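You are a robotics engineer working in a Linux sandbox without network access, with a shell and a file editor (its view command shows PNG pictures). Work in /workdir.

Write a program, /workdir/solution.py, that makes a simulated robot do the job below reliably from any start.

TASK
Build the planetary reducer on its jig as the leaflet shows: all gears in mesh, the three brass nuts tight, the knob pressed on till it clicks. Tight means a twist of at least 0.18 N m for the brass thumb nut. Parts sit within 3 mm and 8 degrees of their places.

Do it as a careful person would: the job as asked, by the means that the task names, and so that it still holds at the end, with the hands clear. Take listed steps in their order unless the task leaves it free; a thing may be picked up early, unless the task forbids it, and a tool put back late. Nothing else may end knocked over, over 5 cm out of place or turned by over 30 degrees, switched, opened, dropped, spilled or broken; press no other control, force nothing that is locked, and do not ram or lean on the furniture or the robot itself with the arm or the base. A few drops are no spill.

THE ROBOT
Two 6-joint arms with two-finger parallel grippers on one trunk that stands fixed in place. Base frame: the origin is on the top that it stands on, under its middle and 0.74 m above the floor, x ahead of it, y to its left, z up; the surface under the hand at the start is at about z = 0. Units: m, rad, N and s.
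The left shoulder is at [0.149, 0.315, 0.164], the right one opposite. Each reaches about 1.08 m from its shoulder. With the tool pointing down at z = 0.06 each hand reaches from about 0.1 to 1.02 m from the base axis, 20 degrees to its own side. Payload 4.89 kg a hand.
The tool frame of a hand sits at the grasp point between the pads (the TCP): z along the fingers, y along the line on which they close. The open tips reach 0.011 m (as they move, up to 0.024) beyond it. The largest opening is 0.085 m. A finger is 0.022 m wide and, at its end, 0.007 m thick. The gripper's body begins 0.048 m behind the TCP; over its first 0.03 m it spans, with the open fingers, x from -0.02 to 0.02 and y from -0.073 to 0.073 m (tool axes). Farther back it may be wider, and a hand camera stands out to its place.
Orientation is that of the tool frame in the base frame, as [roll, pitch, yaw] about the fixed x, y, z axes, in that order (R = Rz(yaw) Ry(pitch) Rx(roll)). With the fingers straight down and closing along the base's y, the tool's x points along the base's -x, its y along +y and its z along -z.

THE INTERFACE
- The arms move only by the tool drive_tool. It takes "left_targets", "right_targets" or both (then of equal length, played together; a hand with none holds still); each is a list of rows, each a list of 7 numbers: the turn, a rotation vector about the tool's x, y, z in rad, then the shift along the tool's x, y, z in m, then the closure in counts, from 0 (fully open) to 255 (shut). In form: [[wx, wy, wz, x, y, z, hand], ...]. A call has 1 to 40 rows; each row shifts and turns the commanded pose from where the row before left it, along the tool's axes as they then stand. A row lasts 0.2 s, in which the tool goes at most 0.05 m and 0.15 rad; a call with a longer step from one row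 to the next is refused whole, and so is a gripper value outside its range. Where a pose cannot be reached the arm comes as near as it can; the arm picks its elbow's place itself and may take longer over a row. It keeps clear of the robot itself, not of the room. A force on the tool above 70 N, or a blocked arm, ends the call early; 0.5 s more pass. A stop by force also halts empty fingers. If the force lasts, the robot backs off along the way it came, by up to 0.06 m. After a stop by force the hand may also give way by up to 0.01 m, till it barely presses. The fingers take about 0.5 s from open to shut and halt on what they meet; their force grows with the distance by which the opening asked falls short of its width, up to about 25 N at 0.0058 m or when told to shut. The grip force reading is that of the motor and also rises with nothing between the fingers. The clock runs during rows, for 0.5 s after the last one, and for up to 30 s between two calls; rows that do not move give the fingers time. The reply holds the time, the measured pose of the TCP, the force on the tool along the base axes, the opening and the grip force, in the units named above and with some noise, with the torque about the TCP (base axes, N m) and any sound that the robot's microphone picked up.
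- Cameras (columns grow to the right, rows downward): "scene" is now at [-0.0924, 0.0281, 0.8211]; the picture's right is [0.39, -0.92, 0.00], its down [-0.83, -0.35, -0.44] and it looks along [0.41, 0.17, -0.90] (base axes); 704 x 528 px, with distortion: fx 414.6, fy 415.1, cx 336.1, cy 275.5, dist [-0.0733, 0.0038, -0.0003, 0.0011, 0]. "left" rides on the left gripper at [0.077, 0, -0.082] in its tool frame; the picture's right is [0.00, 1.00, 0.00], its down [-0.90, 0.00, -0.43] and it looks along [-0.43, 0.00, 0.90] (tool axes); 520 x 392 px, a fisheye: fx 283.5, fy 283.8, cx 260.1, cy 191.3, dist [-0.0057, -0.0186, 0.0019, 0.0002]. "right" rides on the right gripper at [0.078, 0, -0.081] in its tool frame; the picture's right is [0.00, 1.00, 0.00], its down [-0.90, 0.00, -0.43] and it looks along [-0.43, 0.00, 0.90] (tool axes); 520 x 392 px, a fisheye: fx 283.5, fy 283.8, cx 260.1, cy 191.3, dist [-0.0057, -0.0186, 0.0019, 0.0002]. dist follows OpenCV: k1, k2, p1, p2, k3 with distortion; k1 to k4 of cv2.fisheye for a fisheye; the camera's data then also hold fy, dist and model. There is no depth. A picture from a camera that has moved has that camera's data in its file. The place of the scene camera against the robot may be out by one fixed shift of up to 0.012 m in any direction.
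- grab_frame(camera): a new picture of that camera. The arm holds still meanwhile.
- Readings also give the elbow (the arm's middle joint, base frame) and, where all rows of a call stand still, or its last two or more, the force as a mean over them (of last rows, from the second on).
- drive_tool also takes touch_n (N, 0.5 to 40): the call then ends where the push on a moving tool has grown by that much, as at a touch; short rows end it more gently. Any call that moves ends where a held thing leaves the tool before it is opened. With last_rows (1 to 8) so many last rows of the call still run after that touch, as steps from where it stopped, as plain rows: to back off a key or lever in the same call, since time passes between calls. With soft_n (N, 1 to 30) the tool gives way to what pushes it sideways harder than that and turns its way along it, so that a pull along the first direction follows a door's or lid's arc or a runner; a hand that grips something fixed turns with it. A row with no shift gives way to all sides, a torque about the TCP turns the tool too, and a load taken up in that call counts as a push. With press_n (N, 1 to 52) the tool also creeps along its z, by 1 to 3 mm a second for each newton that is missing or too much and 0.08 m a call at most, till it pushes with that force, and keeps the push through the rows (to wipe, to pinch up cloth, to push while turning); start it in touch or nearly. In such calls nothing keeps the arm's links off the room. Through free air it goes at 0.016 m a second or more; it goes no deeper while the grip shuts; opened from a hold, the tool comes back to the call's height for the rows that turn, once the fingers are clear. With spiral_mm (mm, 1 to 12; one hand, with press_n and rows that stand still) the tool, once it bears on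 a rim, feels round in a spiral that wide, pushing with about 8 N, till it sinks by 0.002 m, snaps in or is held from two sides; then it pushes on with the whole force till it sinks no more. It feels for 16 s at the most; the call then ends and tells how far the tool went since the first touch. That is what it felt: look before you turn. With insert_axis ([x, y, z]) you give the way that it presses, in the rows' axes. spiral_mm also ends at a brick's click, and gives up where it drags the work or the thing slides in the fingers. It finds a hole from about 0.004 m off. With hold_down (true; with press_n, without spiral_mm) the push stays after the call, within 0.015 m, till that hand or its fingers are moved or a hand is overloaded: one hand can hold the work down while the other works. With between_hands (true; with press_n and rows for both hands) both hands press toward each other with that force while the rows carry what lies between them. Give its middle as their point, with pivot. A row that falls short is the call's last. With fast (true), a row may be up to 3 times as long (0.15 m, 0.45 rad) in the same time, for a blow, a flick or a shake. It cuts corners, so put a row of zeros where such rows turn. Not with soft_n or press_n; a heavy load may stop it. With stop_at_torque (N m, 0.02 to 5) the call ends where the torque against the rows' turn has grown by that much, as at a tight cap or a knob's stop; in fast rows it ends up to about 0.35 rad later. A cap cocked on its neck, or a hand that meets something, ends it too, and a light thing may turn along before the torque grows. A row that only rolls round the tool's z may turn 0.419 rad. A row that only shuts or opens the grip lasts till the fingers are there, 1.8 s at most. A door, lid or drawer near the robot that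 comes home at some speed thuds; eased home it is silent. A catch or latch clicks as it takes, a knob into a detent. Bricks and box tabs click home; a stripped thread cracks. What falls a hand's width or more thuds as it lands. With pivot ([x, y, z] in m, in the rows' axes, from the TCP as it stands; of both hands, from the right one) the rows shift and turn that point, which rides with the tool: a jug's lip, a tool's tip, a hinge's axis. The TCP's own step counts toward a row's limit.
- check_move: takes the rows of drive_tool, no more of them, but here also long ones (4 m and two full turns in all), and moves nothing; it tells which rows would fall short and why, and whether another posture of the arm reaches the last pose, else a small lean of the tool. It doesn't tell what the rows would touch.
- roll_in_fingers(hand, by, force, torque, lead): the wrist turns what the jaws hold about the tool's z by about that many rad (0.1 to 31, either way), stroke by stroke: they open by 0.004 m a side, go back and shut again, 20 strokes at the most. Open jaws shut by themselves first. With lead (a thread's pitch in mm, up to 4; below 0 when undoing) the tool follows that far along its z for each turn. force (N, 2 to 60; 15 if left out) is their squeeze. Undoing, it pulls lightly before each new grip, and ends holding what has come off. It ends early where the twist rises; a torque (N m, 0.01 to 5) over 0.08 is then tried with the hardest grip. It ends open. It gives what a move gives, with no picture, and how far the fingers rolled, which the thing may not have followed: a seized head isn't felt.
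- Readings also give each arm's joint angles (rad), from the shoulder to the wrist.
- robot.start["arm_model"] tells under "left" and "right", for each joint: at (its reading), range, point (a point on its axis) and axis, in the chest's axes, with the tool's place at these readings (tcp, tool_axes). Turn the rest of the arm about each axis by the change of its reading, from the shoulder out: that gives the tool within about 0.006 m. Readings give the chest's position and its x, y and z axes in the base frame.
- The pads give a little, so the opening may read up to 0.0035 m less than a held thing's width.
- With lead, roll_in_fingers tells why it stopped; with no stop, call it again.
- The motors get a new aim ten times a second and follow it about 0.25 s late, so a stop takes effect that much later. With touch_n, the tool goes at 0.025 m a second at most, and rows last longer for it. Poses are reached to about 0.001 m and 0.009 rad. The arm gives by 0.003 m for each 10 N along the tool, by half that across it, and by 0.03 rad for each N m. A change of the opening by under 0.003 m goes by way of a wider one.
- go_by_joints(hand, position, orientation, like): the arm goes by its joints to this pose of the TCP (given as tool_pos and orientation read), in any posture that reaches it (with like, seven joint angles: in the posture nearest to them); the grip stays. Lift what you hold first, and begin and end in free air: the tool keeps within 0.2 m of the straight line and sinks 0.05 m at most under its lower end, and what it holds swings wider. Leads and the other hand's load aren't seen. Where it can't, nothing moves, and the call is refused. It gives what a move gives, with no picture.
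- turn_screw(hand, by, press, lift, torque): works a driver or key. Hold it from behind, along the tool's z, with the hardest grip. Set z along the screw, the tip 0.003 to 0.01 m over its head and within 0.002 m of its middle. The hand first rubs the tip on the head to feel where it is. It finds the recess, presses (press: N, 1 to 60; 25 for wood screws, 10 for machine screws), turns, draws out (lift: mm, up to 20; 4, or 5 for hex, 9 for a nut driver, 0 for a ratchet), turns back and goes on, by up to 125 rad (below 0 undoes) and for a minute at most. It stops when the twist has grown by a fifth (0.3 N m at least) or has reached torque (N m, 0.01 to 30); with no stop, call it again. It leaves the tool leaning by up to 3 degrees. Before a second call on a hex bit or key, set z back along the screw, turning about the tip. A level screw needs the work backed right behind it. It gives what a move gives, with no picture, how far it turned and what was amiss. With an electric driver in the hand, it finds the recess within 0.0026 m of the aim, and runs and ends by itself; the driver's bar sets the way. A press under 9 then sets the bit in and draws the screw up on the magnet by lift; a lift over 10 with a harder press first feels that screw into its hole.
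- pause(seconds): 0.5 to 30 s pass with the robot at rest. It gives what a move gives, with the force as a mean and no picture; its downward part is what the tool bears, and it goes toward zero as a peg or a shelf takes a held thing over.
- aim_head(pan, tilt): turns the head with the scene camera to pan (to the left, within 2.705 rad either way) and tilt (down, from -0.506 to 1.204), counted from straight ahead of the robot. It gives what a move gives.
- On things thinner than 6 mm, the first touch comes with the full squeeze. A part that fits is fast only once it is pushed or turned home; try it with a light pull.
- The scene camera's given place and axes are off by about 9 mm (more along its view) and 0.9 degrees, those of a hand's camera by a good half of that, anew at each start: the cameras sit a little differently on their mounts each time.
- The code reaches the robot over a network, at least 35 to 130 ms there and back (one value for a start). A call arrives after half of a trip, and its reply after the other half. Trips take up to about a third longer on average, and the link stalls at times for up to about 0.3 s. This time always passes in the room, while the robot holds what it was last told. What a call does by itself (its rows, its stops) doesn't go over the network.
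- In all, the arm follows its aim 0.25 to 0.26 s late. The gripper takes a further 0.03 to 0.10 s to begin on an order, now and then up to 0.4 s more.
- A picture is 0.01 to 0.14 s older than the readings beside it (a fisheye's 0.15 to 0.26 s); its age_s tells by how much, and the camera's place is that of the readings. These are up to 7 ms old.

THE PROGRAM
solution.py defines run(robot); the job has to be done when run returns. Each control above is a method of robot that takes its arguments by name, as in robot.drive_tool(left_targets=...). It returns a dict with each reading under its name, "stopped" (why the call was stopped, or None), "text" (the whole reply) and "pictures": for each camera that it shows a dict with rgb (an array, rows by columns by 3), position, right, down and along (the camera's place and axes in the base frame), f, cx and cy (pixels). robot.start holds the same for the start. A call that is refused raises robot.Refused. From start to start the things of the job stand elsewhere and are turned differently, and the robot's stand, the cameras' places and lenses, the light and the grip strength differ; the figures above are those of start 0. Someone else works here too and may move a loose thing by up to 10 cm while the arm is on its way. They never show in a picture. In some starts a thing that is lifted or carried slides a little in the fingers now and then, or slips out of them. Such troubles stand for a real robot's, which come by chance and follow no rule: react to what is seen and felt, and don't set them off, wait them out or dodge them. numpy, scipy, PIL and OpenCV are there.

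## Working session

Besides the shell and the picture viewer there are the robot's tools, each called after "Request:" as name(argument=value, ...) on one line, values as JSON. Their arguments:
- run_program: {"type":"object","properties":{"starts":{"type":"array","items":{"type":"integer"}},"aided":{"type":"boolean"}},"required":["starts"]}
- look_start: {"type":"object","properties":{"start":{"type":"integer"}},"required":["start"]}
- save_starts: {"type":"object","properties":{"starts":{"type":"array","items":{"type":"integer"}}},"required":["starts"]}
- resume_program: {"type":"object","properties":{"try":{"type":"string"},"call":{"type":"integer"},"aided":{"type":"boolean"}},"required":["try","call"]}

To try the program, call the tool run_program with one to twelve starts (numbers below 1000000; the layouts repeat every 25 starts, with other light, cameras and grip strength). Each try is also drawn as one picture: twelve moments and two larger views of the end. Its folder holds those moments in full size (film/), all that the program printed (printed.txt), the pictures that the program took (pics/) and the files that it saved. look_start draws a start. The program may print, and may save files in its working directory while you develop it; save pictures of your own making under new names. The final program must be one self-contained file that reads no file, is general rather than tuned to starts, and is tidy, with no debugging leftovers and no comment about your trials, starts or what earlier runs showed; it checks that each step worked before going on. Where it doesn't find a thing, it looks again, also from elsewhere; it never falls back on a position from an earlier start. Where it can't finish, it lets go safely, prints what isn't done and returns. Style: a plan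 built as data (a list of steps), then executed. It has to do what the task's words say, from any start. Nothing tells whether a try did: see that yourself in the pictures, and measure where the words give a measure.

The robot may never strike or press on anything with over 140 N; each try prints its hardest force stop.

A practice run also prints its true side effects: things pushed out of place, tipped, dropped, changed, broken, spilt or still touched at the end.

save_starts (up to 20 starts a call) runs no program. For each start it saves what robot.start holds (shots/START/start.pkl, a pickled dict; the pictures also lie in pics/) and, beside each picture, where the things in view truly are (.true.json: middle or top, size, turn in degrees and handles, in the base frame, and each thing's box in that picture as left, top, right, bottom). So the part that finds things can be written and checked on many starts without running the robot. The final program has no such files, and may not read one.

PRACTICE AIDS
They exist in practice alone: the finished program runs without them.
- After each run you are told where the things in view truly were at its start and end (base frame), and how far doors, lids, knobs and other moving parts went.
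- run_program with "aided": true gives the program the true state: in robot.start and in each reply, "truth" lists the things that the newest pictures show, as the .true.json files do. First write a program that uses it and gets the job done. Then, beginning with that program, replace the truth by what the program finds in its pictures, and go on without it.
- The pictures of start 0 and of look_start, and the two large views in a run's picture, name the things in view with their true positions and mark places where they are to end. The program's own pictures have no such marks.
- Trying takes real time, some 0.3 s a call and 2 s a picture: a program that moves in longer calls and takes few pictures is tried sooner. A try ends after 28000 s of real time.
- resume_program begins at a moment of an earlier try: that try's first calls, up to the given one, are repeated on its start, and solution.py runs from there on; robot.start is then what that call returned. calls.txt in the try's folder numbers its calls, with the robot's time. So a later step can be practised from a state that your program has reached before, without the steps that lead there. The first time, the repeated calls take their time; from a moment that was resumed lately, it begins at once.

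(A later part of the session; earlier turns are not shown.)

```bash
cd /workdir; cat dev/src/6_scout.py
```

```text
# ---------------------------------------------------------------- finding things

SURVEY = [("left", 0.38, 0.42, 1.57, 0.0), ("left", 0.38, 0.50, 1.57, 0.3), ("left", 0.28, 0.52, 2.2, 0.3),
          ("right", 0.33, -0.33, 1.57, 0.0), ("right", 0.33, -0.13, 1.57, 0.0), ("right", 0.33, 0.07, 1.57, 0.0),
          ("right", 0.33, 0.27, 1.57, 0.0), ("right", 0.24, 0.10, 2.7, 0.1)]
SURVEY_HEIGHT = 0.3
RECOGNISED, LOCATED = 0.62, 0.5  # the support needed in one picture, and in each of three


class Scout:
    """Looks over the bench with both hand cameras.  tumbled holds the kinds of which one may lie upside down."""

    def __init__(self, robot):
        self.left, self.right = Arm(robot, "left"), Arm(robot, "right")
        self.left.other, self.right.other = self.right, self.left
        body = np.vstack([self.left.balls(), self.right.balls()])
        free = (body[:, :2] + body[:, 3:]).max(0) + 0.015
        feet = np.array([[*self.left.chain.base, 0.085], [*self.right.chain.base, 0.085], [0, 0, 0, 0.05]])
        self.bench = Bench(np.maximum(free, self.left.chain.base[:2] + [0.5, 0.2]), feet)
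        self.left.bench = self.right.bench = self.bench
        self.tumbled = set()

    def look_at(self, target, radius, distance, arms=None, yaw=None, ignore=None, slant=0.0):
        """A picture of the target and the arm that took it, from near yaw if that is given and leaning by slant."""
        sights = target + radius * heading(np.arange(8) * TAU / 8)
        options = []
        for rank, arm in enumerate(arms or (self.right, self.left)):
            rank += 20 * max(0.0, norm(target - arm.chain.base) - 0.87)
            for way in np.arange(16) * TAU / 16:
                turn = abs(wrap(way - (arm.aim.yaw + np.pi if yaw is None else yaw)))
                for lean, extra in ((0.0, 0.0), (0.0, 0.05), (0.3, 0.0), (0.3, 0.06), (0.55, 0.06)):
                    pose = arm.viewpoint(target, way, lean, distance + extra, -0.12)
                    ray = rod_balls(target + 0.02 * UP, pose.apply(CAMERA_IN_TOOL), min(radius, 0.015), 12)
                    hidden = max(0.0, -self.bench.gaps(ray, ignore).min())
                    cost = (0.1 if yaw is None else 1) * turn + 3 * abs(lean - slant) + 10 * extra + 80 * hidden
                    options.append((rank + cost, arm, pose))
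        options.sort(key=lambda option: option[0])
        for arm, pose in islice(((arm, pose) for _, arm, pose in options if arm.can_see(pose, sights)), 6):
            view = arm.look_from(pose)
            if view:
                return arm, view
        raise Blocked(f"no camera can be brought over {np.round(target[:2], 2)}")

    def survey(self):
        """Maps the bench from above, finds the jig and calibrates both cameras on it."""
        shots = []
        for aside in (0.0, 0.04, -0.04):
            shots += self.sweep(aside)
            jigs = sorted((part for part in self.bench.parts if part.kind == "jig"), key=lambda part: -part.merit)
            self.bench.parts = [part for part in self.bench.parts if part not in jigs]
            for jig in jigs[:3]:
                if self.bench.jig is None:
                    shots += self.calibrate(self.right, jig.pose.p, np.array([0.0, 1.6, 3.1, -1.6]) + 10 * aside)
            if self.bench.jig is not None:
                break
        else:
            raise Missing("the jig was not found")
        for turn in (0.0, 0.5, -0.5):
            views = self.calibrate(self.left, self.bench.jig.p, np.array([-1.6, 0.0, 1.6]) + turn)
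            if views:
                break
        shots += views
        self.bench.forget()
        for arm, view in shots:
            view.set_mount(arm.mount)
            self.bench.take_in(view)
        self.bench.mapped = True

    def calibrate(self, arm, place, yaws):
        """Takes pictures of the jig and calibrates on them; returns them with the arm, or nothing if it fails."""
        try:
            views = [self.look_at(place + 0.03 * UP + aside * heading(yaw + TAU / 4), 0.05, 0.23, [arm], yaw)[1]
                     for yaw, aside in zip(yaws, (0.05, -0.06, -0.05, 0.06))]
            self.fit_mount(arm, place, views)
        except Trouble as trouble:
            print(f"{arm.name} camera: {trouble}")
            arm.mount = np.zeros(6)
            return []
        return [(arm, view) for view in views]

    def fit_mount(self, arm, place, views):
        """Finds how the camera sits on its mount from pictures of the jig, and the jig too at first."""
        shape, known = SHAPES["jig"], self.bench.jig
        turns = [known.yaw] if known else Plan(views[0]).squareness(place) + np.arange(4) * TAU / 4
        loose = np.array([0.004, 0.004, 0.005, 0.01, 0.01, 0.03])

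        def rough_fit(view, turn):
            starts = [Pose.level(*place[:2], z, turn) for z in (-0.014, -0.007, 0, 0.007, 0.014)]
            return likeliest(fit([view], shape, search(view, shape, spins(shape, start, 0.02), 0.02), loose, spans=(4, 3, 2))
                             for start in starts)

        turn = likeliest(rough_fit(view, turn) for view in views[:2] for turn in turns).pose.yaw
        fits = [rough_fit(view, turn) for view in views]
        marks = np.vstack([0.09 * heading(THIRDS + 1), STUD_RADIUS * heading(THIRDS) + STUD_TOP * UP])
        seen = [view.project(f.pose.apply(marks)) for view, f in zip(views, fits)]

        def jig_pose(values):
            return Pose.level(values[6], values[7], 0, values[8])

        def misses(values):
            for view in views:
                view.set_mount(values[:6])
            gaps = [(view.project(jig_pose(values).apply(marks)) - pixels).ravel() for view, pixels in zip(views, seen)]
            return np.concatenate(gaps + [values[:6] / 0.01])

        values = least_squares(misses, [0] * 6 + [*place[:2], fits[0].pose.yaw], loss="soft_l1", x_scale=0.01).x
        arm.mount = values[:6].copy()
        result = fit(views, shape, jig_pose(values), ON_BENCH, mount=arm.mount)
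        note("calib", arm.name, np.round(arm.mount * 1000, 1), np.round(result.pose.p, 4), round(result.pose.yaw, 4), round(result.support, 2), np.round([f.support for f in fits], 2))  # DEV
        if result.support < 0.45:
            raise Trouble("the pictures do not bear out the jig's outline")
        arm.agree_with(views)
        note("bias", arm.bias * 1000)  # DEV
        self.bench.jig = known or result.pose

    def examine(self, part, view):
        """Fits the part's outline in a close picture; a part that is not there leaves the list."""
        screens, span = self.bench.built(), 0.004 if part.known else 0.015
        lying = part.known and not part.stands
        if lying:
            fits = {part.kind: refit(view, part.kind, [part.pose], 0.002, TOPPLED, screens)}
        else:
            fits = {kind: recognise(view, kind, part.middle, span, screens) for kind in part.may_be}
        kind = max(fits, key=lambda kind: fits[kind].support)
        found = fits[kind].support > (LOCATED - 0.1 if lying else RECOGNISED)
        note("examine", part.kind, round(part.merit, 2), part.pose.p, {k: round(float(f.support), 2) for k, f in fits.items()}, *([fits[kind].pose.p, np.degrees([fits[kind].pose.yaw, fits[kind].pose.tilt])] if found else []))  # DEV
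        self.bench.parts.remove(part)
        self.bench.take_in(view)
        if found:
            part.kind, part.pose, part.merit, part.known = kind, fits[kind].pose, 1.0, True
            self.bench.confirm(part)
        return found

    def search_out(self, kind, place, span, top=0.06):
        """Looks from three sides for a part that lies anyhow, with its middle within span of a place and below top."""
        bench, target, first = self.bench, place * [1, 1, 0] + top / 3 * UP, self.right.aim.yaw + np.pi
        bench.parts = [part for part in bench.parts if kind not in part.may_be or norm((part.middle - place)[:2]) > 0.02]
        views = [self.look_at(target, span, 0.15 + span / 2, yaw=first + turn, ignore=bench.jig, slant=0.3)[1]
                 for turn in THIRDS]
        things = bench.built() + [(SHAPES[part.kind], part.pose) for part in bench.sure_parts()
                                  if norm(part.middle - place) < span + 0.05]
        corner = place * [1, 1, 0] - [span, span, 0]
        found = locate(views, kind, corner, corner + [2 * span, 2 * span, top], things)
        note("located", kind, np.round(corner + [span, span, 0], 4).tolist(), span, top, found.support, *([found.pose.p, found.pose.R[:, 2]] if found.pose else []))  # DEV
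        if found.support < LOCATED:
            return None
        part = Part(kind, found.pose, known=True)
        bench.confirm(part)
        return part

    def search_at(self, part, kind):
        """Searches out a kind where a part was sighted."""
        return self.search_out(kind, part.middle, 0.012 + SHAPES[kind].radius * (0.9 if part.stray else 0.5))

    def search_jig(self, kind):
        return self.search_out(kind, self.bench.jig.p, 0.06 + SHAPES[kind].radius, STUD_TOP + 0.025)

    def find(self, kind):
        """A loose part of this kind, as just seen from close by.  Looks from elsewhere till one turns up."""
        def doubt(part):
            unsure = max(0.0, SURE - part.merit)
            return tries(part) + 3 * unsure + 0.3 * (part.kind != kind) + 0.3 * norm(part.pose.p - self.bench.jig.p)

        def tries(part):
            return sum(norm(part.middle - place) < 0.02 for place in looked)

        looked, self.bench.sought = [], kind
        for sweep in range(3):
            for _ in range(7):
                parts = [part for part in self.bench.parts if kind in part.may_be and tries(part) < 2
                         and part.merit > 0.5 - 0.08 * sweep and self.bench.tall_gap(part.pose.p) > -0.01
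                         and (part.pose.p[:2] < self.bench.walls - 0.01).all()]
                if not parts:
                    break
                part = min(parts, key=doubt)
                again = tries(part)
                looked.append(part.middle)
                try:
                    if again or not part.known and (part.stray or kind in self.tumbled):
                        part = self.search_at(part, kind)
                    else:
                        _, view = self.look_at(part.middle, SHAPES[kind].radius, 0.17, ignore=part)
                        if not self.examine(part, view) and part.merit > SURE:
                            self.look_round(part.middle)
                    if part in self.bench.parts and part.known and part.kind == kind:
                        return part
                except Blocked:
                    continue
            part = sweep and self.search_jig(kind)
            if part:
                return part
            if sweep < 2:
                self.sweep(0.04 * sweep)
        raise Missing(f"no {kind} was found")

    def look_round(self, place):
        """Takes in the bench round a place from higher up."""
        self.bench.take_in(self.look_at(place * [1, 1, 0], 0.05, 0.3)[1])

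    def sweep(self, aside=0.0):
        """Pictures of the bench from above, each with the arm that took it."""
        shots = []
        for name, x, y, yaw, lean in SURVEY:
            arm = getattr(self, name)
            pose = Pose(np.array([x - aside, y + aside, SURVEY_HEIGHT]), pointing_down(yaw, lean))
            view = arm.can_see(pose) and arm.look_from(pose)
            if view:
                self.bench.take_in(view)
                shots.append((arm, view))
        return shots
```

```bash
cd /workdir; cat dev/src/0_head.py dev/src/1_shapes.py
```

```text
"""Builds the planetary reducer on its jig, in the leaflet's order.

The hand cameras survey the bench and are calibrated on the jig.  Every part is
located by fitting its outline to a close picture, measured again in the fingers
and put in under force guard.  Its height and a last picture show whether it sits.
Units are m, rad and N; places are in the base frame unless a name says otherwise.
"""
from collections import namedtuple
from dataclasses import dataclass
from itertools import islice

import cv2
import numpy as np
from scipy.optimize import least_squares
from scipy.spatial.transform import Rotation

TAU = 2 * np.pi
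UP = np.array([0.0, 0.0, 1.0])


class Trouble(Exception):
    """Something did not go as planned; the step may be tried again."""


class Blocked(Trouble):
    """A move has no clear way, or was stopped on it."""


class Missing(Trouble):
    """A thing was not found, wherever the cameras looked."""


class Stuck(Trouble):
    """The part in the fingers does not come free."""


class Slipped(Trouble):
    """The part is no longer in the fingers."""


class Trapped(Trouble):
    """A gear lies in a ring where the fingers cannot get at it."""


MISHAPS = (Trouble, ValueError, cv2.error)  # a picture that cannot be worked out is a trouble like any other


# ---------------------------------------------------------------- geometry

def wrap(angle, period=TAU):
    return (angle + period / 2) % period - period / 2


def heading(angle):
    """Level unit vector, or vectors, at this angle from the base's x."""
    angle = np.asarray(angle, float)
    return np.stack([np.cos(angle), np.sin(angle), np.zeros_like(angle)], -1)


def turned(vector):
    return Rotation.from_rotvec(vector).as_matrix()


def tipped(tilt, toward):
    """Upright axes, tilted toward a heading."""
    return turned(tilt * heading(toward + TAU / 4))


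def pointing_down(yaw, lean=0.0):
    """Tool axes with the camera looking toward yaw and the fingers leaning that way."""
    return turned(yaw * UP) @ turned([0, -lean, 0]) @ np.diag([-1.0, 1.0, -1.0])


def norm(vectors):
    return np.linalg.norm(vectors, axis=-1)


@dataclass
class Pose:
    """A place p and axes R."""
    p: np.ndarray
    R: np.ndarray

    @staticmethod
    def level(x, y, z, yaw=0.0):
        return Pose(np.array([x, y, z], float), turned(yaw * UP))

    @property
    def yaw(self):
        return np.arctan2(self.R[1, 0], self.R[0, 0])

    @property
    def tilt(self):
        return np.arccos(np.clip(self.R[2, 2], -1, 1))

    def __matmul__(self, other):
        return Pose(self.p + self.R @ other.p, self.R @ other.R)

    def inverse(self):
        return Pose(-self.R.T @ self.p, self.R.T)

    def apply(self, points):
        return np.asarray(points) @ self.R.T + self.p

    def shifted(self, by):
        return Pose(self.p + by, self.R)

    def at_height(self, z):
        return self.shifted((z - self.p[2]) * UP)

    def spun(self, angle, about=None):
        """Turned about the upright line through a point, or through its own place."""
        about = self.p if about is None else about
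        spin = turned(angle * UP)
        return Pose(about + spin @ (self.p - about), spin @ self.R)


def line(start, end, step=0.03, turn=0.13):
    """Evenly spaced poses on the straight way to end, without start."""
    spin = Rotation.from_matrix(start.R.T @ end.R).as_rotvec()
    count = int(np.ceil(max(norm(end.p - start.p) / step, norm(spin) / turn, 1e-9)))
    return [Pose(start.p + (end.p - start.p) * s, start.R @ turned(spin * s))
            for s in np.arange(1, count + 1) / count]


# ---------------------------------------------------------------- the kit

STUD_RADIUS, PIN_RADIUS = 0.052, 0.024
STUD_TOP, JIG_TOP = 0.085, 0.014
MAT = 0.002  # the bench's mat hides this much of what stands on it
JIG_MIDDLE, JIG_HALF = np.array([0.0039, 0.0]), np.array([0.066, 0.068])
THIRDS = np.arange(3) * TAU / 3
TOOTH, RING_TOOTH = TAU / 12, TAU / 36
CHAMFER = 0.0013  # a gear's teeth reach their full length this far above its underside


def resampled(polygon, spacing=0.0008):
    closed = np.vstack([polygon, polygon[:1]])
    run = np.concatenate([[0], np.cumsum(norm(np.diff(closed, axis=0)))])
    at = np.linspace(0, run[-1], int(run[-1] / spacing), endpoint=False)
    return np.stack([np.interp(at, run, closed[:, i]) for i in (0, 1)], -1)


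def circle(radius, centre=(0, 0)):
    return np.asarray(centre)[:2] + radius * heading(np.linspace(0, TAU, 180, endpoint=False))[:, :2]


def toothed(count, flank):
    """Outline with a tooth along x; flank lists (radius, half width) from root to tip."""
    side = [(r, half / r) for r, half in flank]
    tooth = [(r, -a) for r, a in side] + side[::-1]
    return np.array([r * heading(a + k * TAU / count)[:2] for k in range(count) for r, a in tooth])


def rounded_plate(middle, half, radius):
    corners = middle + np.array([[1, 1], [-1, 1], [-1, -1], [1, -1]]) * (half - radius)
    return np.vstack([circle(radius, corner)[45 * k:45 * k + 45] for k, corner in enumerate(corners)])


def eared():
    """The round outline with three ears, one along x, that housing, rings and cover share."""
    end = [STUD_RADIUS, 0] + 0.008 * heading(np.linspace(-1.38, 1.38, 25))[:, :2]
    third = np.vstack([end, 0.044 * heading(np.linspace(0.225, TAU / 3 - 0.225, 60))[:, :2]])
    return np.vstack([third @ turned(a * UP)[:2, :2].T for a in THIRDS])


class Shape:
    """A solid of upright prisms (bottom, top, outline, holes) and the edges it shows.

    posts are round prisms (centre, radius, bottom, top).
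    period is the turn after which the solid looks the same; 0 for a round one.
    """
    CELL = 0.00025

    def __init__(self, prisms, posts=(), period=0.0):
        prisms = list(prisms) + [(z0, z1, circle(r, c), []) for c, r, z0, z1 in posts]
        self.period, self.drums = period, []
        self.height = max(prism[1] for prism in prisms)
        self.radius = max(norm(prism[2]).max() for prism in prisms)
        self.middle = int(self.radius / self.CELL) + 4
        size = (2 * self.middle + 1,) * 2
        self.floor, self.roof = np.full(size, np.inf), np.full(size, -np.inf)
        rims = []
        for z0, z1, outline, holes in prisms:
            radii = norm(outline - outline.mean(0))
            if np.ptp(radii) < 1e-6:
                self.drums.append((np.append(outline.mean(0), 0), radii[0], z0, z1))
            contours = [outline] + [hole[::-1] for hole in holes]
            cells = [np.round((c / self.CELL + self.middle) * 16).astype(np.int32) for c in contours]
            inside = cv2.fillPoly(np.zeros(size, np.uint8), cells, 1, shift=4) > 0
            self.floor[inside] = np.minimum(self.floor[inside], z0)
            self.roof[inside] = np.maximum(self.roof[inside], z1)
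            for contour in contours:
                points = resampled(contour, 0.0006 + self.radius / 80)
                along = np.roll(points, -1, 0) - np.roll(points, 1, 0)
                along /= norm(along)[:, None]
                for z, other in ((z1, z0), (z0, z1)):
                    rims.append(np.column_stack([points, np.full(len(points), z), along,
                                                 np.full(len(points), other - z)]))
        rims = np.vstack(rims)
        beside = rims[:, :3] + np.column_stack([0.0006 * rims[:, 4], -0.0006 * rims[:, 3], 0.01 * rims[:, 5]])
        floor, roof = self.column(beside)
        self.rims = rims[(beside[:, 2] < floor) | (beside[:, 2] > roof)]

    def underside(self, axes):
        """The height of its lowest point over its origin, when it lies with these axes."""
        return (self.rims[:, :3] @ axes[2]).min()

    def top_near(self, point):
        """The highest rim that shut fingertips meet over this point."""
        return self.rims[norm(self.rims[:, :2] - point[:2]) < 0.016, 2].max()

    def column(self, points):
        """The solid's lowest and highest level at these points (here and below in its own frame)."""
        cells = np.clip(np.round(points[..., :2] / self.CELL).astype(int) + self.middle, 0, 2 * self.middle)
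        return self.floor[cells[..., 1], cells[..., 0]], self.roof[cells[..., 1], cells[..., 0]]

    def gaps(self, points):
        """How far the points are from the solid."""
        walls, z = self.rims[self.rims[:, 5] < 0][::2], points[..., 2]
        aside = norm(points[..., None, :2] - walls[:, :2])
        beyond = np.abs(z[..., None] - walls[:, 2] - walls[:, 5] / 2) + walls[:, 5] / 2
        floor, roof = self.column(points)
        return np.minimum(np.hypot(aside, np.maximum(beyond, 0)).min(-1), np.maximum(z - roof, floor - z))

    def covers(self, points, eye):
        """Which points the solid hides from the eye."""
        rays = (eye - points) / norm(eye - points)[:, None]
        depth = np.where(rays[:, 2] > 0, self.height - points[:, 2], points[:, 2])
        reach = np.clip(depth / (np.abs(rays[:, 2]) + 1e-6), 0, 2 * self.radius + self.height)
        shares = np.linspace(0.01, 1, 12 + int(self.height / 0.003))[:, None, None]
        way = points + shares * rays * reach[:, None]
        floor, roof = self.column(way)
        return ((floor + 1e-5 < way[..., 2]) & (way[..., 2] < roof - 1e-5)).any(0)

    def edges(self, eye):
        """Points and directions of the edges seen from the eye, and which are outlines."""
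        points, wall = self.rims[:, :3], self.rims[:, 5]
        along = np.column_stack([self.rims[:, 3:5], np.zeros(len(wall))])
        outward = np.cross(along, UP)
        rays = eye - points
        wall_seen = (outward * rays).sum(1) * np.abs(wall) / (rays * rays).sum(1)
        outline = (wall_seen < 0) == (wall * rays[:, 2] < 0)
        keep = outline | (wall_seen > 0.014)
        found = [(points[keep], along[keep], outward[keep], outline[keep])]
        for centre, radius, z0, z1 in self.drums:
            across = np.cross(eye - centre, UP)
            across /= norm(across) + 1e-9
            axis = centre + np.arange(z0 + 0.001, z1 - 0.001, 0.001)[:, None] * UP
            ones = np.ones((len(axis), 1))
            found += [(axis + radius * out, ones * UP, ones * out, ones[:, 0] > 0) for out in (across, -across)]
        points, along, outward, outline = (np.concatenate(column) for column in zip(*found))
        seen = ~self.covers(points + 0.0004 * outward, eye)
        return points[seen], along[seen], outline[seen]


def make_shapes():
    centre = np.zeros(3)
    studs, pins = STUD_RADIUS * heading(THIRDS), PIN_RADIUS * heading(THIRDS)
    ear_holes = [circle(0.0033, stud) for stud in studs]
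    teeth = toothed(12, [(0.0099, 0.00185), (0.0116, 0.00155), (0.0133, 0.0008)])
    gaps = toothed(36, [(0.0345, 0.00223), (0.038, 0.00076)]) @ turned(RING_TOOTH / 2 * UP)[:2, :2]

    def carrier(disc, below):
        top = disc + 0.0052
        posts = [(pin, 0.0039, top, top + 0.0098) for pin in pins] + [(centre, 0.0026, top, top + 0.006)]
        return Shape([(disc, top, circle(0.0292), []), (0, disc, below, [])], posts, TAU / 3)

    return {
        "jig": Shape([(0, JIG_TOP, rounded_plate(JIG_MIDDLE, JIG_HALF, 0.008), [circle(0.012)])],
                     [(stud, 0.0027, JIG_TOP, STUD_TOP) for stud in studs], TAU),
        "housing": Shape([(0, 0.017, eared(), ear_holes + [circle(0.037)]), (0, 0.005, circle(0.04), [circle(0.0104)]),
                          (0, 0.0102, circle(0.0209), [circle(0.0163)])], period=TAU / 3),
        "ring": Shape([(0, 0.019, eared(), ear_holes + [gaps])], period=TAU / 3),
        "cover": Shape([(0, 0.008, eared(), ear_holes + [circle(0.0055)])], period=TAU / 3),
        "bearing": Shape([(0, 0.013, circle(0.016), [circle(0.0075)]),
                          (-0.00001, 0.01301, circle(0.0134), [circle(0.0101)])]),
        "planet": Shape([(CHAMFER, 0.012, teeth, [circle(0.0041)])], period=TOOTH),
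        "sun": Shape([(CHAMFER, 0.012, teeth, [])],
                     [(centre, 0.005, 0.012, 0.023), (centre, 0.0039, 0.023, 0.0322)], TOOTH),
        "output carrier": carrier(0.022, circle(0.0074)),
        "middle carrier": carrier(0.0138, teeth),
        "nut": Shape([(0.0058, 0.0153, circle(0.0128), [circle(0.0031)]), (0, 0.0058, circle(0.006), [])]),
        "knob": Shape([(0.001, 0.016, circle(0.01455), [])]),
    }


SHAPES = make_shapes()
```

```bash
cd /workdir; cat dev/src/2_vision.py
```

```text
# ---------------------------------------------------------------- pictures

def in_sight(eye, points, balls, margin=0.0):
    """Which points no ball hides from the eye; margin widens the balls by that angle."""
    rays, centres = points - eye, balls[:, :3] - eye
    length = norm(rays)[:, None]
    ahead = np.clip(rays @ centres.T / length, 0, None)
    miss = (centres * centres).sum(1) - ahead ** 2 - (balls[:, 3] + margin * ahead) ** 2
    return ~((miss < 0) & (ahead < length) & (norm(centres) > 0.06)).any(1)


class View:
    """A hand camera's picture.  mount corrects the camera's given place (shift, turn)."""

    def __init__(self, picture, mount, tool, balls):
        self.picture, self.tool, self.balls = picture, tool, balls
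        self.rgb = picture["rgb"].astype(np.float32)
        self.tone = cv2.GaussianBlur(np.sqrt(self.rgb + 6), (0, 0), 0.6)
        axes = np.array([picture["right"], picture["down"], picture["along"]], float).T
        self.given = Pose(np.array(picture["position"], float), Rotation.from_matrix(axes).as_matrix())
        self.set_mount(mount)

    def set_mount(self, mount):
        self.camera = self.given @ Pose(mount[:3], turned(mount[3:]))

    def project(self, points):
        local = (points - self.camera.p) @ self.camera.R
        off_axis = norm(local[..., :2]) + 1e-12
        angle = np.arctan2(off_axis, local[..., 2])
        bent = angle * np.polyval([*self.picture["dist"][::-1], 1], np.minimum(angle, 1.3) ** 2)
        focal = np.array([self.picture["f"], self.picture["fy"]])
        return local[..., :2] * (bent / off_axis)[..., None] * focal + [self.picture["cx"], self.picture["cy"]]

    def shows(self, points, margin=0.0):
        """Which points lie within the picture and are not behind the robot."""
        pixels = self.project(points)
        size = np.array(self.rgb.shape[1::-1])
        seen = (((pixels > 4) & (pixels < size - 5)).all(-1)
                & (norm(pixels - size / 2) < 0.54 * size[0]))
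        seen[seen] = in_sight(self.camera.p, points[seen], self.balls, margin)
        return seen

    def sample(self, image, pixels):
        pixels = pixels.astype(np.float32)
        return cv2.remap(image, pixels[..., 0], pixels[..., 1], cv2.INTER_LINEAR)

    def contrast(self, pixels, normals):
        """How sharply the colour changes across an edge at these pixels."""
        return norm(self.sample(self.tone, pixels + 0.75 * normals)
                    - self.sample(self.tone, pixels - 0.75 * normals))

    def edges(self, shape, pose, screens=()):
        """The shape's visible edge points (own frame), their pixels, normals and outline flags.

        screens are (shape, pose) pairs that may stand in the way.
        """
        points, along, outline = shape.edges(pose.inverse().apply(self.camera.p))
        points += np.maximum(MAT - pose.apply(points)[:, 2:], 0) * pose.R[2]
        placed = pose.apply(points)
        seen = self.shows(placed)
        for screen, at in screens:
            into = at.inverse()
            seen &= ~screen.covers(into.apply(placed), into.apply(self.camera.p))
        pixels = self.project(placed[seen])
        ahead = self.project(pose.apply(points[seen] + 0.0002 * along[seen])) - pixels
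        normals = ahead[:, ::-1] * [1, -1] / (norm(ahead)[:, None] + 1e-12)
        return points[seen], pixels, normals, outline[seen]

    def trace(self, shape, pose, span, screens=()):
        """For each visible edge point, the sharpest edge within span pixels and its weight."""
        points, pixels, normals, outline = self.edges(shape, pose, screens)
        if len(points) < 12:
            raise Trouble("the part is hidden from the camera")
        offsets = np.arange(-span - 0.5, span + 0.51, 0.5)
        sharp = self.contrast(pixels[:, None] + offsets[:, None] * normals[:, None], normals[:, None])
        before, peak, after = sharp[:, :-2], sharp[:, 1:-1], sharp[:, 2:]
        merit = np.where((peak >= before) & (peak > after), peak, 0) * np.exp(-(offsets[1:-1] / span) ** 2)
        best = np.arange(len(points)), merit.argmax(1)
        bend = np.minimum(before[best] - 2 * peak[best] + after[best], -1e-6)
        offset = offsets[1:-1][best[1]] + np.clip(0.25 * (before[best] - after[best]) / bend, -0.25, 0.25)
        weight = np.clip((peak[best] - FAINT_EDGE) / FAINT_EDGE, 0, 1) * (merit[best] > 0)
        return Trace(points, pixels + offset[:, None] * normals, normals, offset, weight, outline)


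FAINT_EDGE = 0.2
Trace = namedtuple("Trace", "points pixels normals offset weight outline")
Fit = namedtuple("Fit", "pose support")


def spins(shape, pose, turn=None):
    """The pose turned about the shape's own axis, in small steps up to turn either way."""
    turn = shape.period / 2 if turn is None else turn
    count = 1 + 2 * int(np.ceil(turn * shape.radius / 0.0013))
    return [pose @ Pose.level(0, 0, 0, angle) for angle in np.linspace(-turn, turn, count)]


def search(view, shape, trials, span, screens=()):
    """The trial pose and level shift within span that put the shape's outline on edges."""
    step = 1.3 * norm(trials[0].p - view.camera.p) / view.picture["f"]
    grid = np.arange(-np.ceil(span / step), np.ceil(span / step) + 1) * step
    shifts = np.array([(x, y, 0) for x in grid for y in grid])
    best, best_score = trials[0], -1
    for trial in trials:
        points, _, normals, outline = view.edges(shape, trial, screens)
        pick = np.flatnonzero(outline)[::1 + outline.sum() // 150]
        if len(pick) < 12:
            continue
        sharp = view.contrast(view.project(trial.apply(points[pick]) + shifts[:, None]), normals[pick])
        scores = (sharp / (sharp + 4 * FAINT_EDGE)).mean(1)
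        if scores.max() > best_score:
            best, best_score = trial.shifted(shifts[scores.argmax()]), scores.max()
    return best


def fit(views, shape, pose, freedom, screens=(), mount=None, spans=(3, 2, 1.5, 1.5)):
    """Refines a pose on the edges in the views.

    freedom is how far it is likely off: three shifts and three turns, in the base's axes.
    With mount, that camera correction is refined too, in place.
    """
    scale = np.concatenate([freedom, np.zeros(6) if mount is None else [0.01] * 3 + [0.015] * 3])
    free = scale > 0
    first_mount = None if mount is None else mount.copy()

    def settle(values):
        change = np.zeros(12)
        change[free] = values * scale[free]
        if mount is not None:
            mount[:] = first_mount + change[6:]
            for view in views:
                view.set_mount(mount)
        return Pose(pose.p + change[:3], turned(change[3:6]) @ pose.R)

    def misses(values):
        placed = settle(values)
        gaps = [((view.project(placed.apply(t.points)) - t.pixels) * t.normals).sum(1)
                for view, t in zip(views, traces)]
        gaps = np.concatenate(gaps)
        return np.concatenate([trust * np.sign(gaps) * np.sqrt(np.log1p((gaps / 0.5) ** 2)), values])

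    values = np.zeros(free.sum())
    for span in spans:
        placed = settle(values)
        traces = [view.trace(shape, placed, span, screens) for view in views]
        trust = 0.5 * np.sqrt(np.concatenate([t.weight * np.where(t.outline, 1, 0.4) for t in traces]))
        values = least_squares(misses, values, max_nfev=10, ftol=1e-4).x
    placed = settle(values)
    return Fit(placed, min(support(view, shape, placed, screens) for view in views))


def likeliest(fits):
    return max(fits, key=lambda fit: fit.support)


def support(view, shape, pose, screens=()):
    """The share of the shape's outline that the picture bears out."""
    trace = view.trace(shape, pose, 1.5, screens)
    return np.mean((trace.weight * (np.abs(trace.offset) < 0.9))[trace.outline])


ON_BENCH = np.array([0.003, 0.003, 0, 0, 0, 0.1])
TOPPLED = np.array([0.003, 0.003, 0.0005, 0.05, 0.05, 0.1])
# The tilts, in degrees, at which a kind comes to rest when it falls over.
RESTS = {"output carrier": (43,), "middle carrier": (40,), "nut": (40,)}


def resting(shape, middle, axes):
    """The pose of a shape that lies on the bench with these axes and its middle over a place."""
    return Pose(middle - axes[:, 2] * shape.height / 2, axes).at_height(-shape.underside(axes))


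def recognise(view, kind, middle, span, screens):
    """The best fit of a kind that stands or lies on the bench within span of a place."""
    shape = SHAPES[kind]
    try:
        start = search(view, shape, spins(shape, Pose.level(*middle[:2], 0)), span, screens)
        fits = [fit([view], shape, start, ON_BENCH, screens)]
        for tilt in np.radians(RESTS.get(kind, ()) if fits[0].support < 0.8 else ()):
            trials = [resting(shape, middle, tipped(tilt, toward)) for toward in np.arange(36) * TAU / 36]
            start = search(view, shape, trials, span, screens)
            start = search(view, shape, spins(shape, start), 0.002, screens)
            fits.append(fit([view], shape, start, TOPPLED, screens, spans=(4, 3, 2, 1.5)))
    except Trouble:
        return Fit(None, 0.0)
    return likeliest(fits)


def refit(view, kind, trials, span, freedom, screens):
    """The best fit of a kind within span of one of the trial poses."""
    try:
        return fit([view], SHAPES[kind], search(view, SHAPES[kind], trials, span, screens), freedom, screens)
    except Trouble:
        return Fit(trials[0], 0.0)


# ---------------------------------------------------------------- a part that lies anyhow

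VOXEL = np.array([0.0015, 0.0015, 0.0025])
EDGE_WAYS = 6
ANYHOW = np.array([0.003, 0.003, 0.003, 0.15, 0.15, 0.15])
REVERSIBLE = ("ring", "cover", "bearing", "planet", "knob")


def edge_way(normals):
    """The numbers of the directions nearest to these normals in a picture."""
    return np.round(np.arctan2(normals[:, 1], normals[:, 0]) * EDGE_WAYS / np.pi).astype(int) % EDGE_WAYS


def strange_edges(view, things):
    """For each direction, a picture of the edges that the (shape, pose) things do not explain, spread out a little."""
    slopes = np.stack(np.gradient(view.tone, axis=(1, 0)), -1)
    sharp = np.array([1.5 * norm(slopes @ heading(way * np.pi / EDGE_WAYS)[:2]) for way in range(EDGE_WAYS)])
    edges = np.clip(sharp / FAINT_EDGE / 3, 0, 1) * (sharp > 0.9 * sharp.max(0))
    explained = np.zeros(edges.shape, np.uint8)
    for thing in things:
        _, pixels, normals, _ = view.edges(*thing, [other for other in things if other is not thing])
        columns, rows = np.round(pixels).astype(int).T
        for turn in (-1, 0, 1):
            explained[(edge_way(normals) + turn) % EDGE_WAYS, rows, columns] = 1
    spread = cv2.getStructuringElement(cv2.MORPH_ELLIPSE, (5, 5))
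    edges = [edge * (1 - 0.7 * cv2.dilate(known, spread)) for edge, known in zip(edges, explained)]
    return [(255 * cv2.GaussianBlur(cv2.dilate(edge, spread), (0, 0), 0.8)).astype(np.uint8) for edge in edges]


def attitudes(kind):
    """Axes that cover all the ways in which a kind can lie."""
    shape = SHAPES[kind]
    step = 0.25 if shape.radius < 0.025 else 0.18
    for tilt in np.arange(0, TAU / 4 + step / 2 if kind in REVERSIBLE else np.pi + step / 2, step):
        for toward in np.linspace(0, TAU, 1 + int(TAU * abs(np.sin(tilt)) / step), endpoint=False):
            for spin in (0, TOOTH / 2) if shape.period == TOOTH else (0,):
                yield tipped(tilt, toward) @ turned(spin * UP)


def buried(points, things):
    """Which points are well below the top of one of the things."""
    under = np.zeros(points.shape[:-1], bool)
    for shape, pose in things:
        local = pose.inverse().apply(points)
        under |= local[..., 2] < shape.column(local)[1] - 0.003
    return under


def vote(views, kind, low, high, things):
    """Rough poses, the likeliest first, for a kind whose middle is in the box from low to high.

    The pictures' edges are cast into the box; each attitude's edge points then add up what they meet there.
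    """
    shape = SHAPES[kind]
    middle = shape.height / 2 * UP
    size, rim = (np.ceil(span / VOXEL).astype(int) for span in (high - low, np.hypot(shape.radius, middle[2])))
    pictures = [strange_edges(view, things) for view in views]
    volumes = np.zeros((len(views), EDGE_WAYS, *(size + 2 * rim)[::-1]), np.uint8)
    for level in range(volumes.shape[2]):
        rows, columns = np.indices(volumes.shape[3:])
        points = low + (np.dstack([columns, rows, 0 * rows + level]) - rim) * VOXEL
        free = ~buried(points, things) & (points[..., 2] > -VOXEL[2])
        for view, edges, volume in zip(views, pictures, volumes):
            pixels = view.project(points)
            volume[:, level] = [free * view.sample(edge, pixels) for edge in edges]
    found, centre = [], (low + high) / 2
    for axes in attitudes(kind):
        score = np.zeros(size[::-1], np.uint16)
        for view, volume in zip(views, volumes):
            points, along, outline = shape.edges((view.camera.p - centre) @ axes + middle)
            weights = np.cumsum(np.where(outline, 1, 0.4))
            pick = np.searchsorted(weights, np.linspace(0, weights[-1], 50, endpoint=False))
            points, along = (points[pick] - middle) @ axes.T, along[pick] @ axes.T
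            ahead = view.project(centre + points + 0.0002 * along) - view.project(centre + points)
            for (x, y, z), way in zip(np.round(points / VOXEL).astype(int) + rim, edge_way(ahead[:, ::-1] * [1, -1])):
                score += volume[way, z:z + size[2], y:y + size[1], x:x + size[0]]
        place = low + VOXEL * np.unravel_index(score.argmax(), score.shape)[::-1]
        found.append(Fit(Pose(place - axes @ middle, axes), score.max()))
    return [found.pose for found in sorted(found, key=lambda found: found.support, reverse=True)]


def locate(views, kind, low, high, things):
    """The best fit, in all views at once, of a kind that lies among the things with its middle in a box."""
    shape, tried, fits = SHAPES[kind], [], [Fit(None, 0.0)]
    middle = shape.height / 2 * UP
    alike = [pose.apply(middle) for other, pose in things if other is shape]
    for pose in vote(views, kind, low, high, things):
        if len(tried) > 11 or fits[-1].support > 0.74:
            break
        if sum(norm(pose.p - other.p) < 0.006 and pose.R[:, 2] @ other.R[:, 2] > 0.92 for other in tried) > 1:
            continue
        tried.append(pose)
        try:
            for spans in ((5, 4, 3), (3, 2, 1.5, 1.5)):
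                pose = max(spins(shape, pose)[::1 + (spans[0] > 3)],
                           key=lambda pose: sum(view.trace(shape, pose, 3).weight.mean() for view in views))
                pose, backing = fit(views, shape, pose, ANYHOW, things, spans=spans)
        except Trouble:
            continue
        rims = pose.apply(shape.rims[:, :3])
        note("candidate", backing, pose.p, pose.R[:, 2], buried(rims, things).mean())  # DEV
        if (buried(rims, things).mean() < 0.15 and rims[:, 2].min() > -0.003
                and all(norm(pose.apply(middle) - other) > 0.01 for other in alike)):
            fits.append(Fit(pose, backing))
    return likeliest(fits)
```

```bash
cd /workdir; ls runs/035_start15 runs/035_start15/film; cat runs/035_start15/printed.txt | head -30; grep -n "examine\|located\|calib\|STOP\|stopped" runs/035_start15/log.txt | cut -c1-230 | head -70
```

```text
runs/035_start15:
calls.txt
film
film.png
log.txt
pics
printed.txt
solution.py
state_0.b64
state_1.b64
state_2.b64

runs/035_start15/film:
00_0s.png
01_20s.png
02_54s.png
03_106s.png
04_127s.png
05_157s.png
06_195s.png
07_235s.png
08_286s.png
09_355s.png
10_463s.png
11_561s.png
Stopped: no output carrier was found.  Not done: output carrier, ring, planet, planet, planet, middle carrier, ring, planet, planet, planet, sun, cover, nut, nut, nut, knob.
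26:   # calib right [ 0.7  0.6 -7.6 -0.2 -4.4  3.8] [0.2928 0.2302 0.    ] -0. 0.89 [0.9  0.91 0.88 0.89]
35:   # calib left [ 8.7  8.8 -2.3 -0.9 -3.5 -3.8] [0.2939 0.2296 0.    ] 0. 0.71 [0.9  0.72 0.89]
43:   # examine housing 1. [0.4074 0.3747 0.    ] {'housing': 0.9} [0.4064 0.374  0.    ] [10.96  0.  ]
48:   # examine housing 1. [0.4064 0.374  0.    ] {'housing': 0.91} [0.4064 0.3741 0.    ] [11.  0.]
80:   # examine bearing 1. [0.226  0.0862 0.    ] {'bearing': 0.92} [0.2254 0.0868 0.    ] [0.0009 0.    ]
85:   # examine bearing 1. [0.2254 0.0868 0.    ] {'bearing': 0.89} [0.2254 0.0867 0.    ] [-0.3907  0.    ]
115:   # examine knob 1. [0.1808 0.0312 0.    ] {'knob': 0.98, 'output carrier': 0.29} [0.1784 0.0291 0.    ] [-1.37  0.  ]
134:   # examine output carrier 0.61 [0.2583 0.473  0.    ] {'output carrier': 0.28}
139:   # examine knob 0.44 [0.1919 0.523  0.    ] {'knob': 0.48, 'output carrier': 0.27}
143:   # examine knob 0.43 [0.4785 0.5333 0.    ] {'knob': 0.31, 'output carrier': 0.28}
147:   # examine knob 0.42 [0.2684 0.5764 0.    ] {'knob': 0.4, 'output carrier': 0.32}
168:   # located output carrier [0.2566, 0.4846, 0.0] 0.03 0.06 0.28 [0.2311 0.499  0.0444] [ 0.741   0.5264 -0.4169]
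188:   # located output carrier [0.2928, 0.2302, 0.0] 0.09 0.11 0.43 [0.2865 0.2335 0.0054] [-0.03 -0.06  1.  ]
210:   # examine output carrier 0.38 [-0.0686  0.1656  0.    ] {'output carrier': 0.34}
211:147 t433.7  {left: 27} p[315.9 796.1 488.7] o[-179.7 -0.3 -89.1] F[0.4 0.4 -0.2] T[0.03 0.0 0.0] w0.0853 stops so far: 1 the hardest at 70 N / stopped in row 10 (left hand): the force on the tool passed its limit at 70 N (the 
212:   # no look stopped in row 10 (left hand): the force on the tool passed its limit at 70 N (the readings are from after the stop); the commanded pose is now the measured one
213:148 t434.9  {left: 17} p[342.5 800.4 450.7] o[-179.0 2.8 -86.6] F[0.4 -0.6 0.4] T[0.03 -0.03 -0.01] w0.0853 stops so far: 2 the hardest at 70 N / stopped in row 3 (left hand): the force on the tool passed its limit at 70 N (th
214:   # no look stopped in row 3 (left hand): the force on the tool passed its limit at 70 N (the readings are from after the stop); the commanded pose is now the measured one
217:   # examine knob 0.45 [0.495  0.6218 0.    ] {'knob': 0.33, 'output carrier': 0.26}
221:   # examine output carrier 0.34 [-0.0676  0.5321  0.    ] {'output carrier': 0.25}
226:   # examine knob 0.39 [0.5716 0.5706 0.    ] {'knob': 0.47, 'output carrier': 0.27}
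245:   # located output carrier [0.4955, 0.6238, 0.0] 0.03 0.06 0.28 [0.5075 0.5959 0.0165] [0.6005 0.6446 0.4732]
267:   # located output carrier [0.2928, 0.2302, 0.0] 0.09 0.11 0.39 [0.294  0.2253 0.0522] [-0.03  0.2  -0.98]
```

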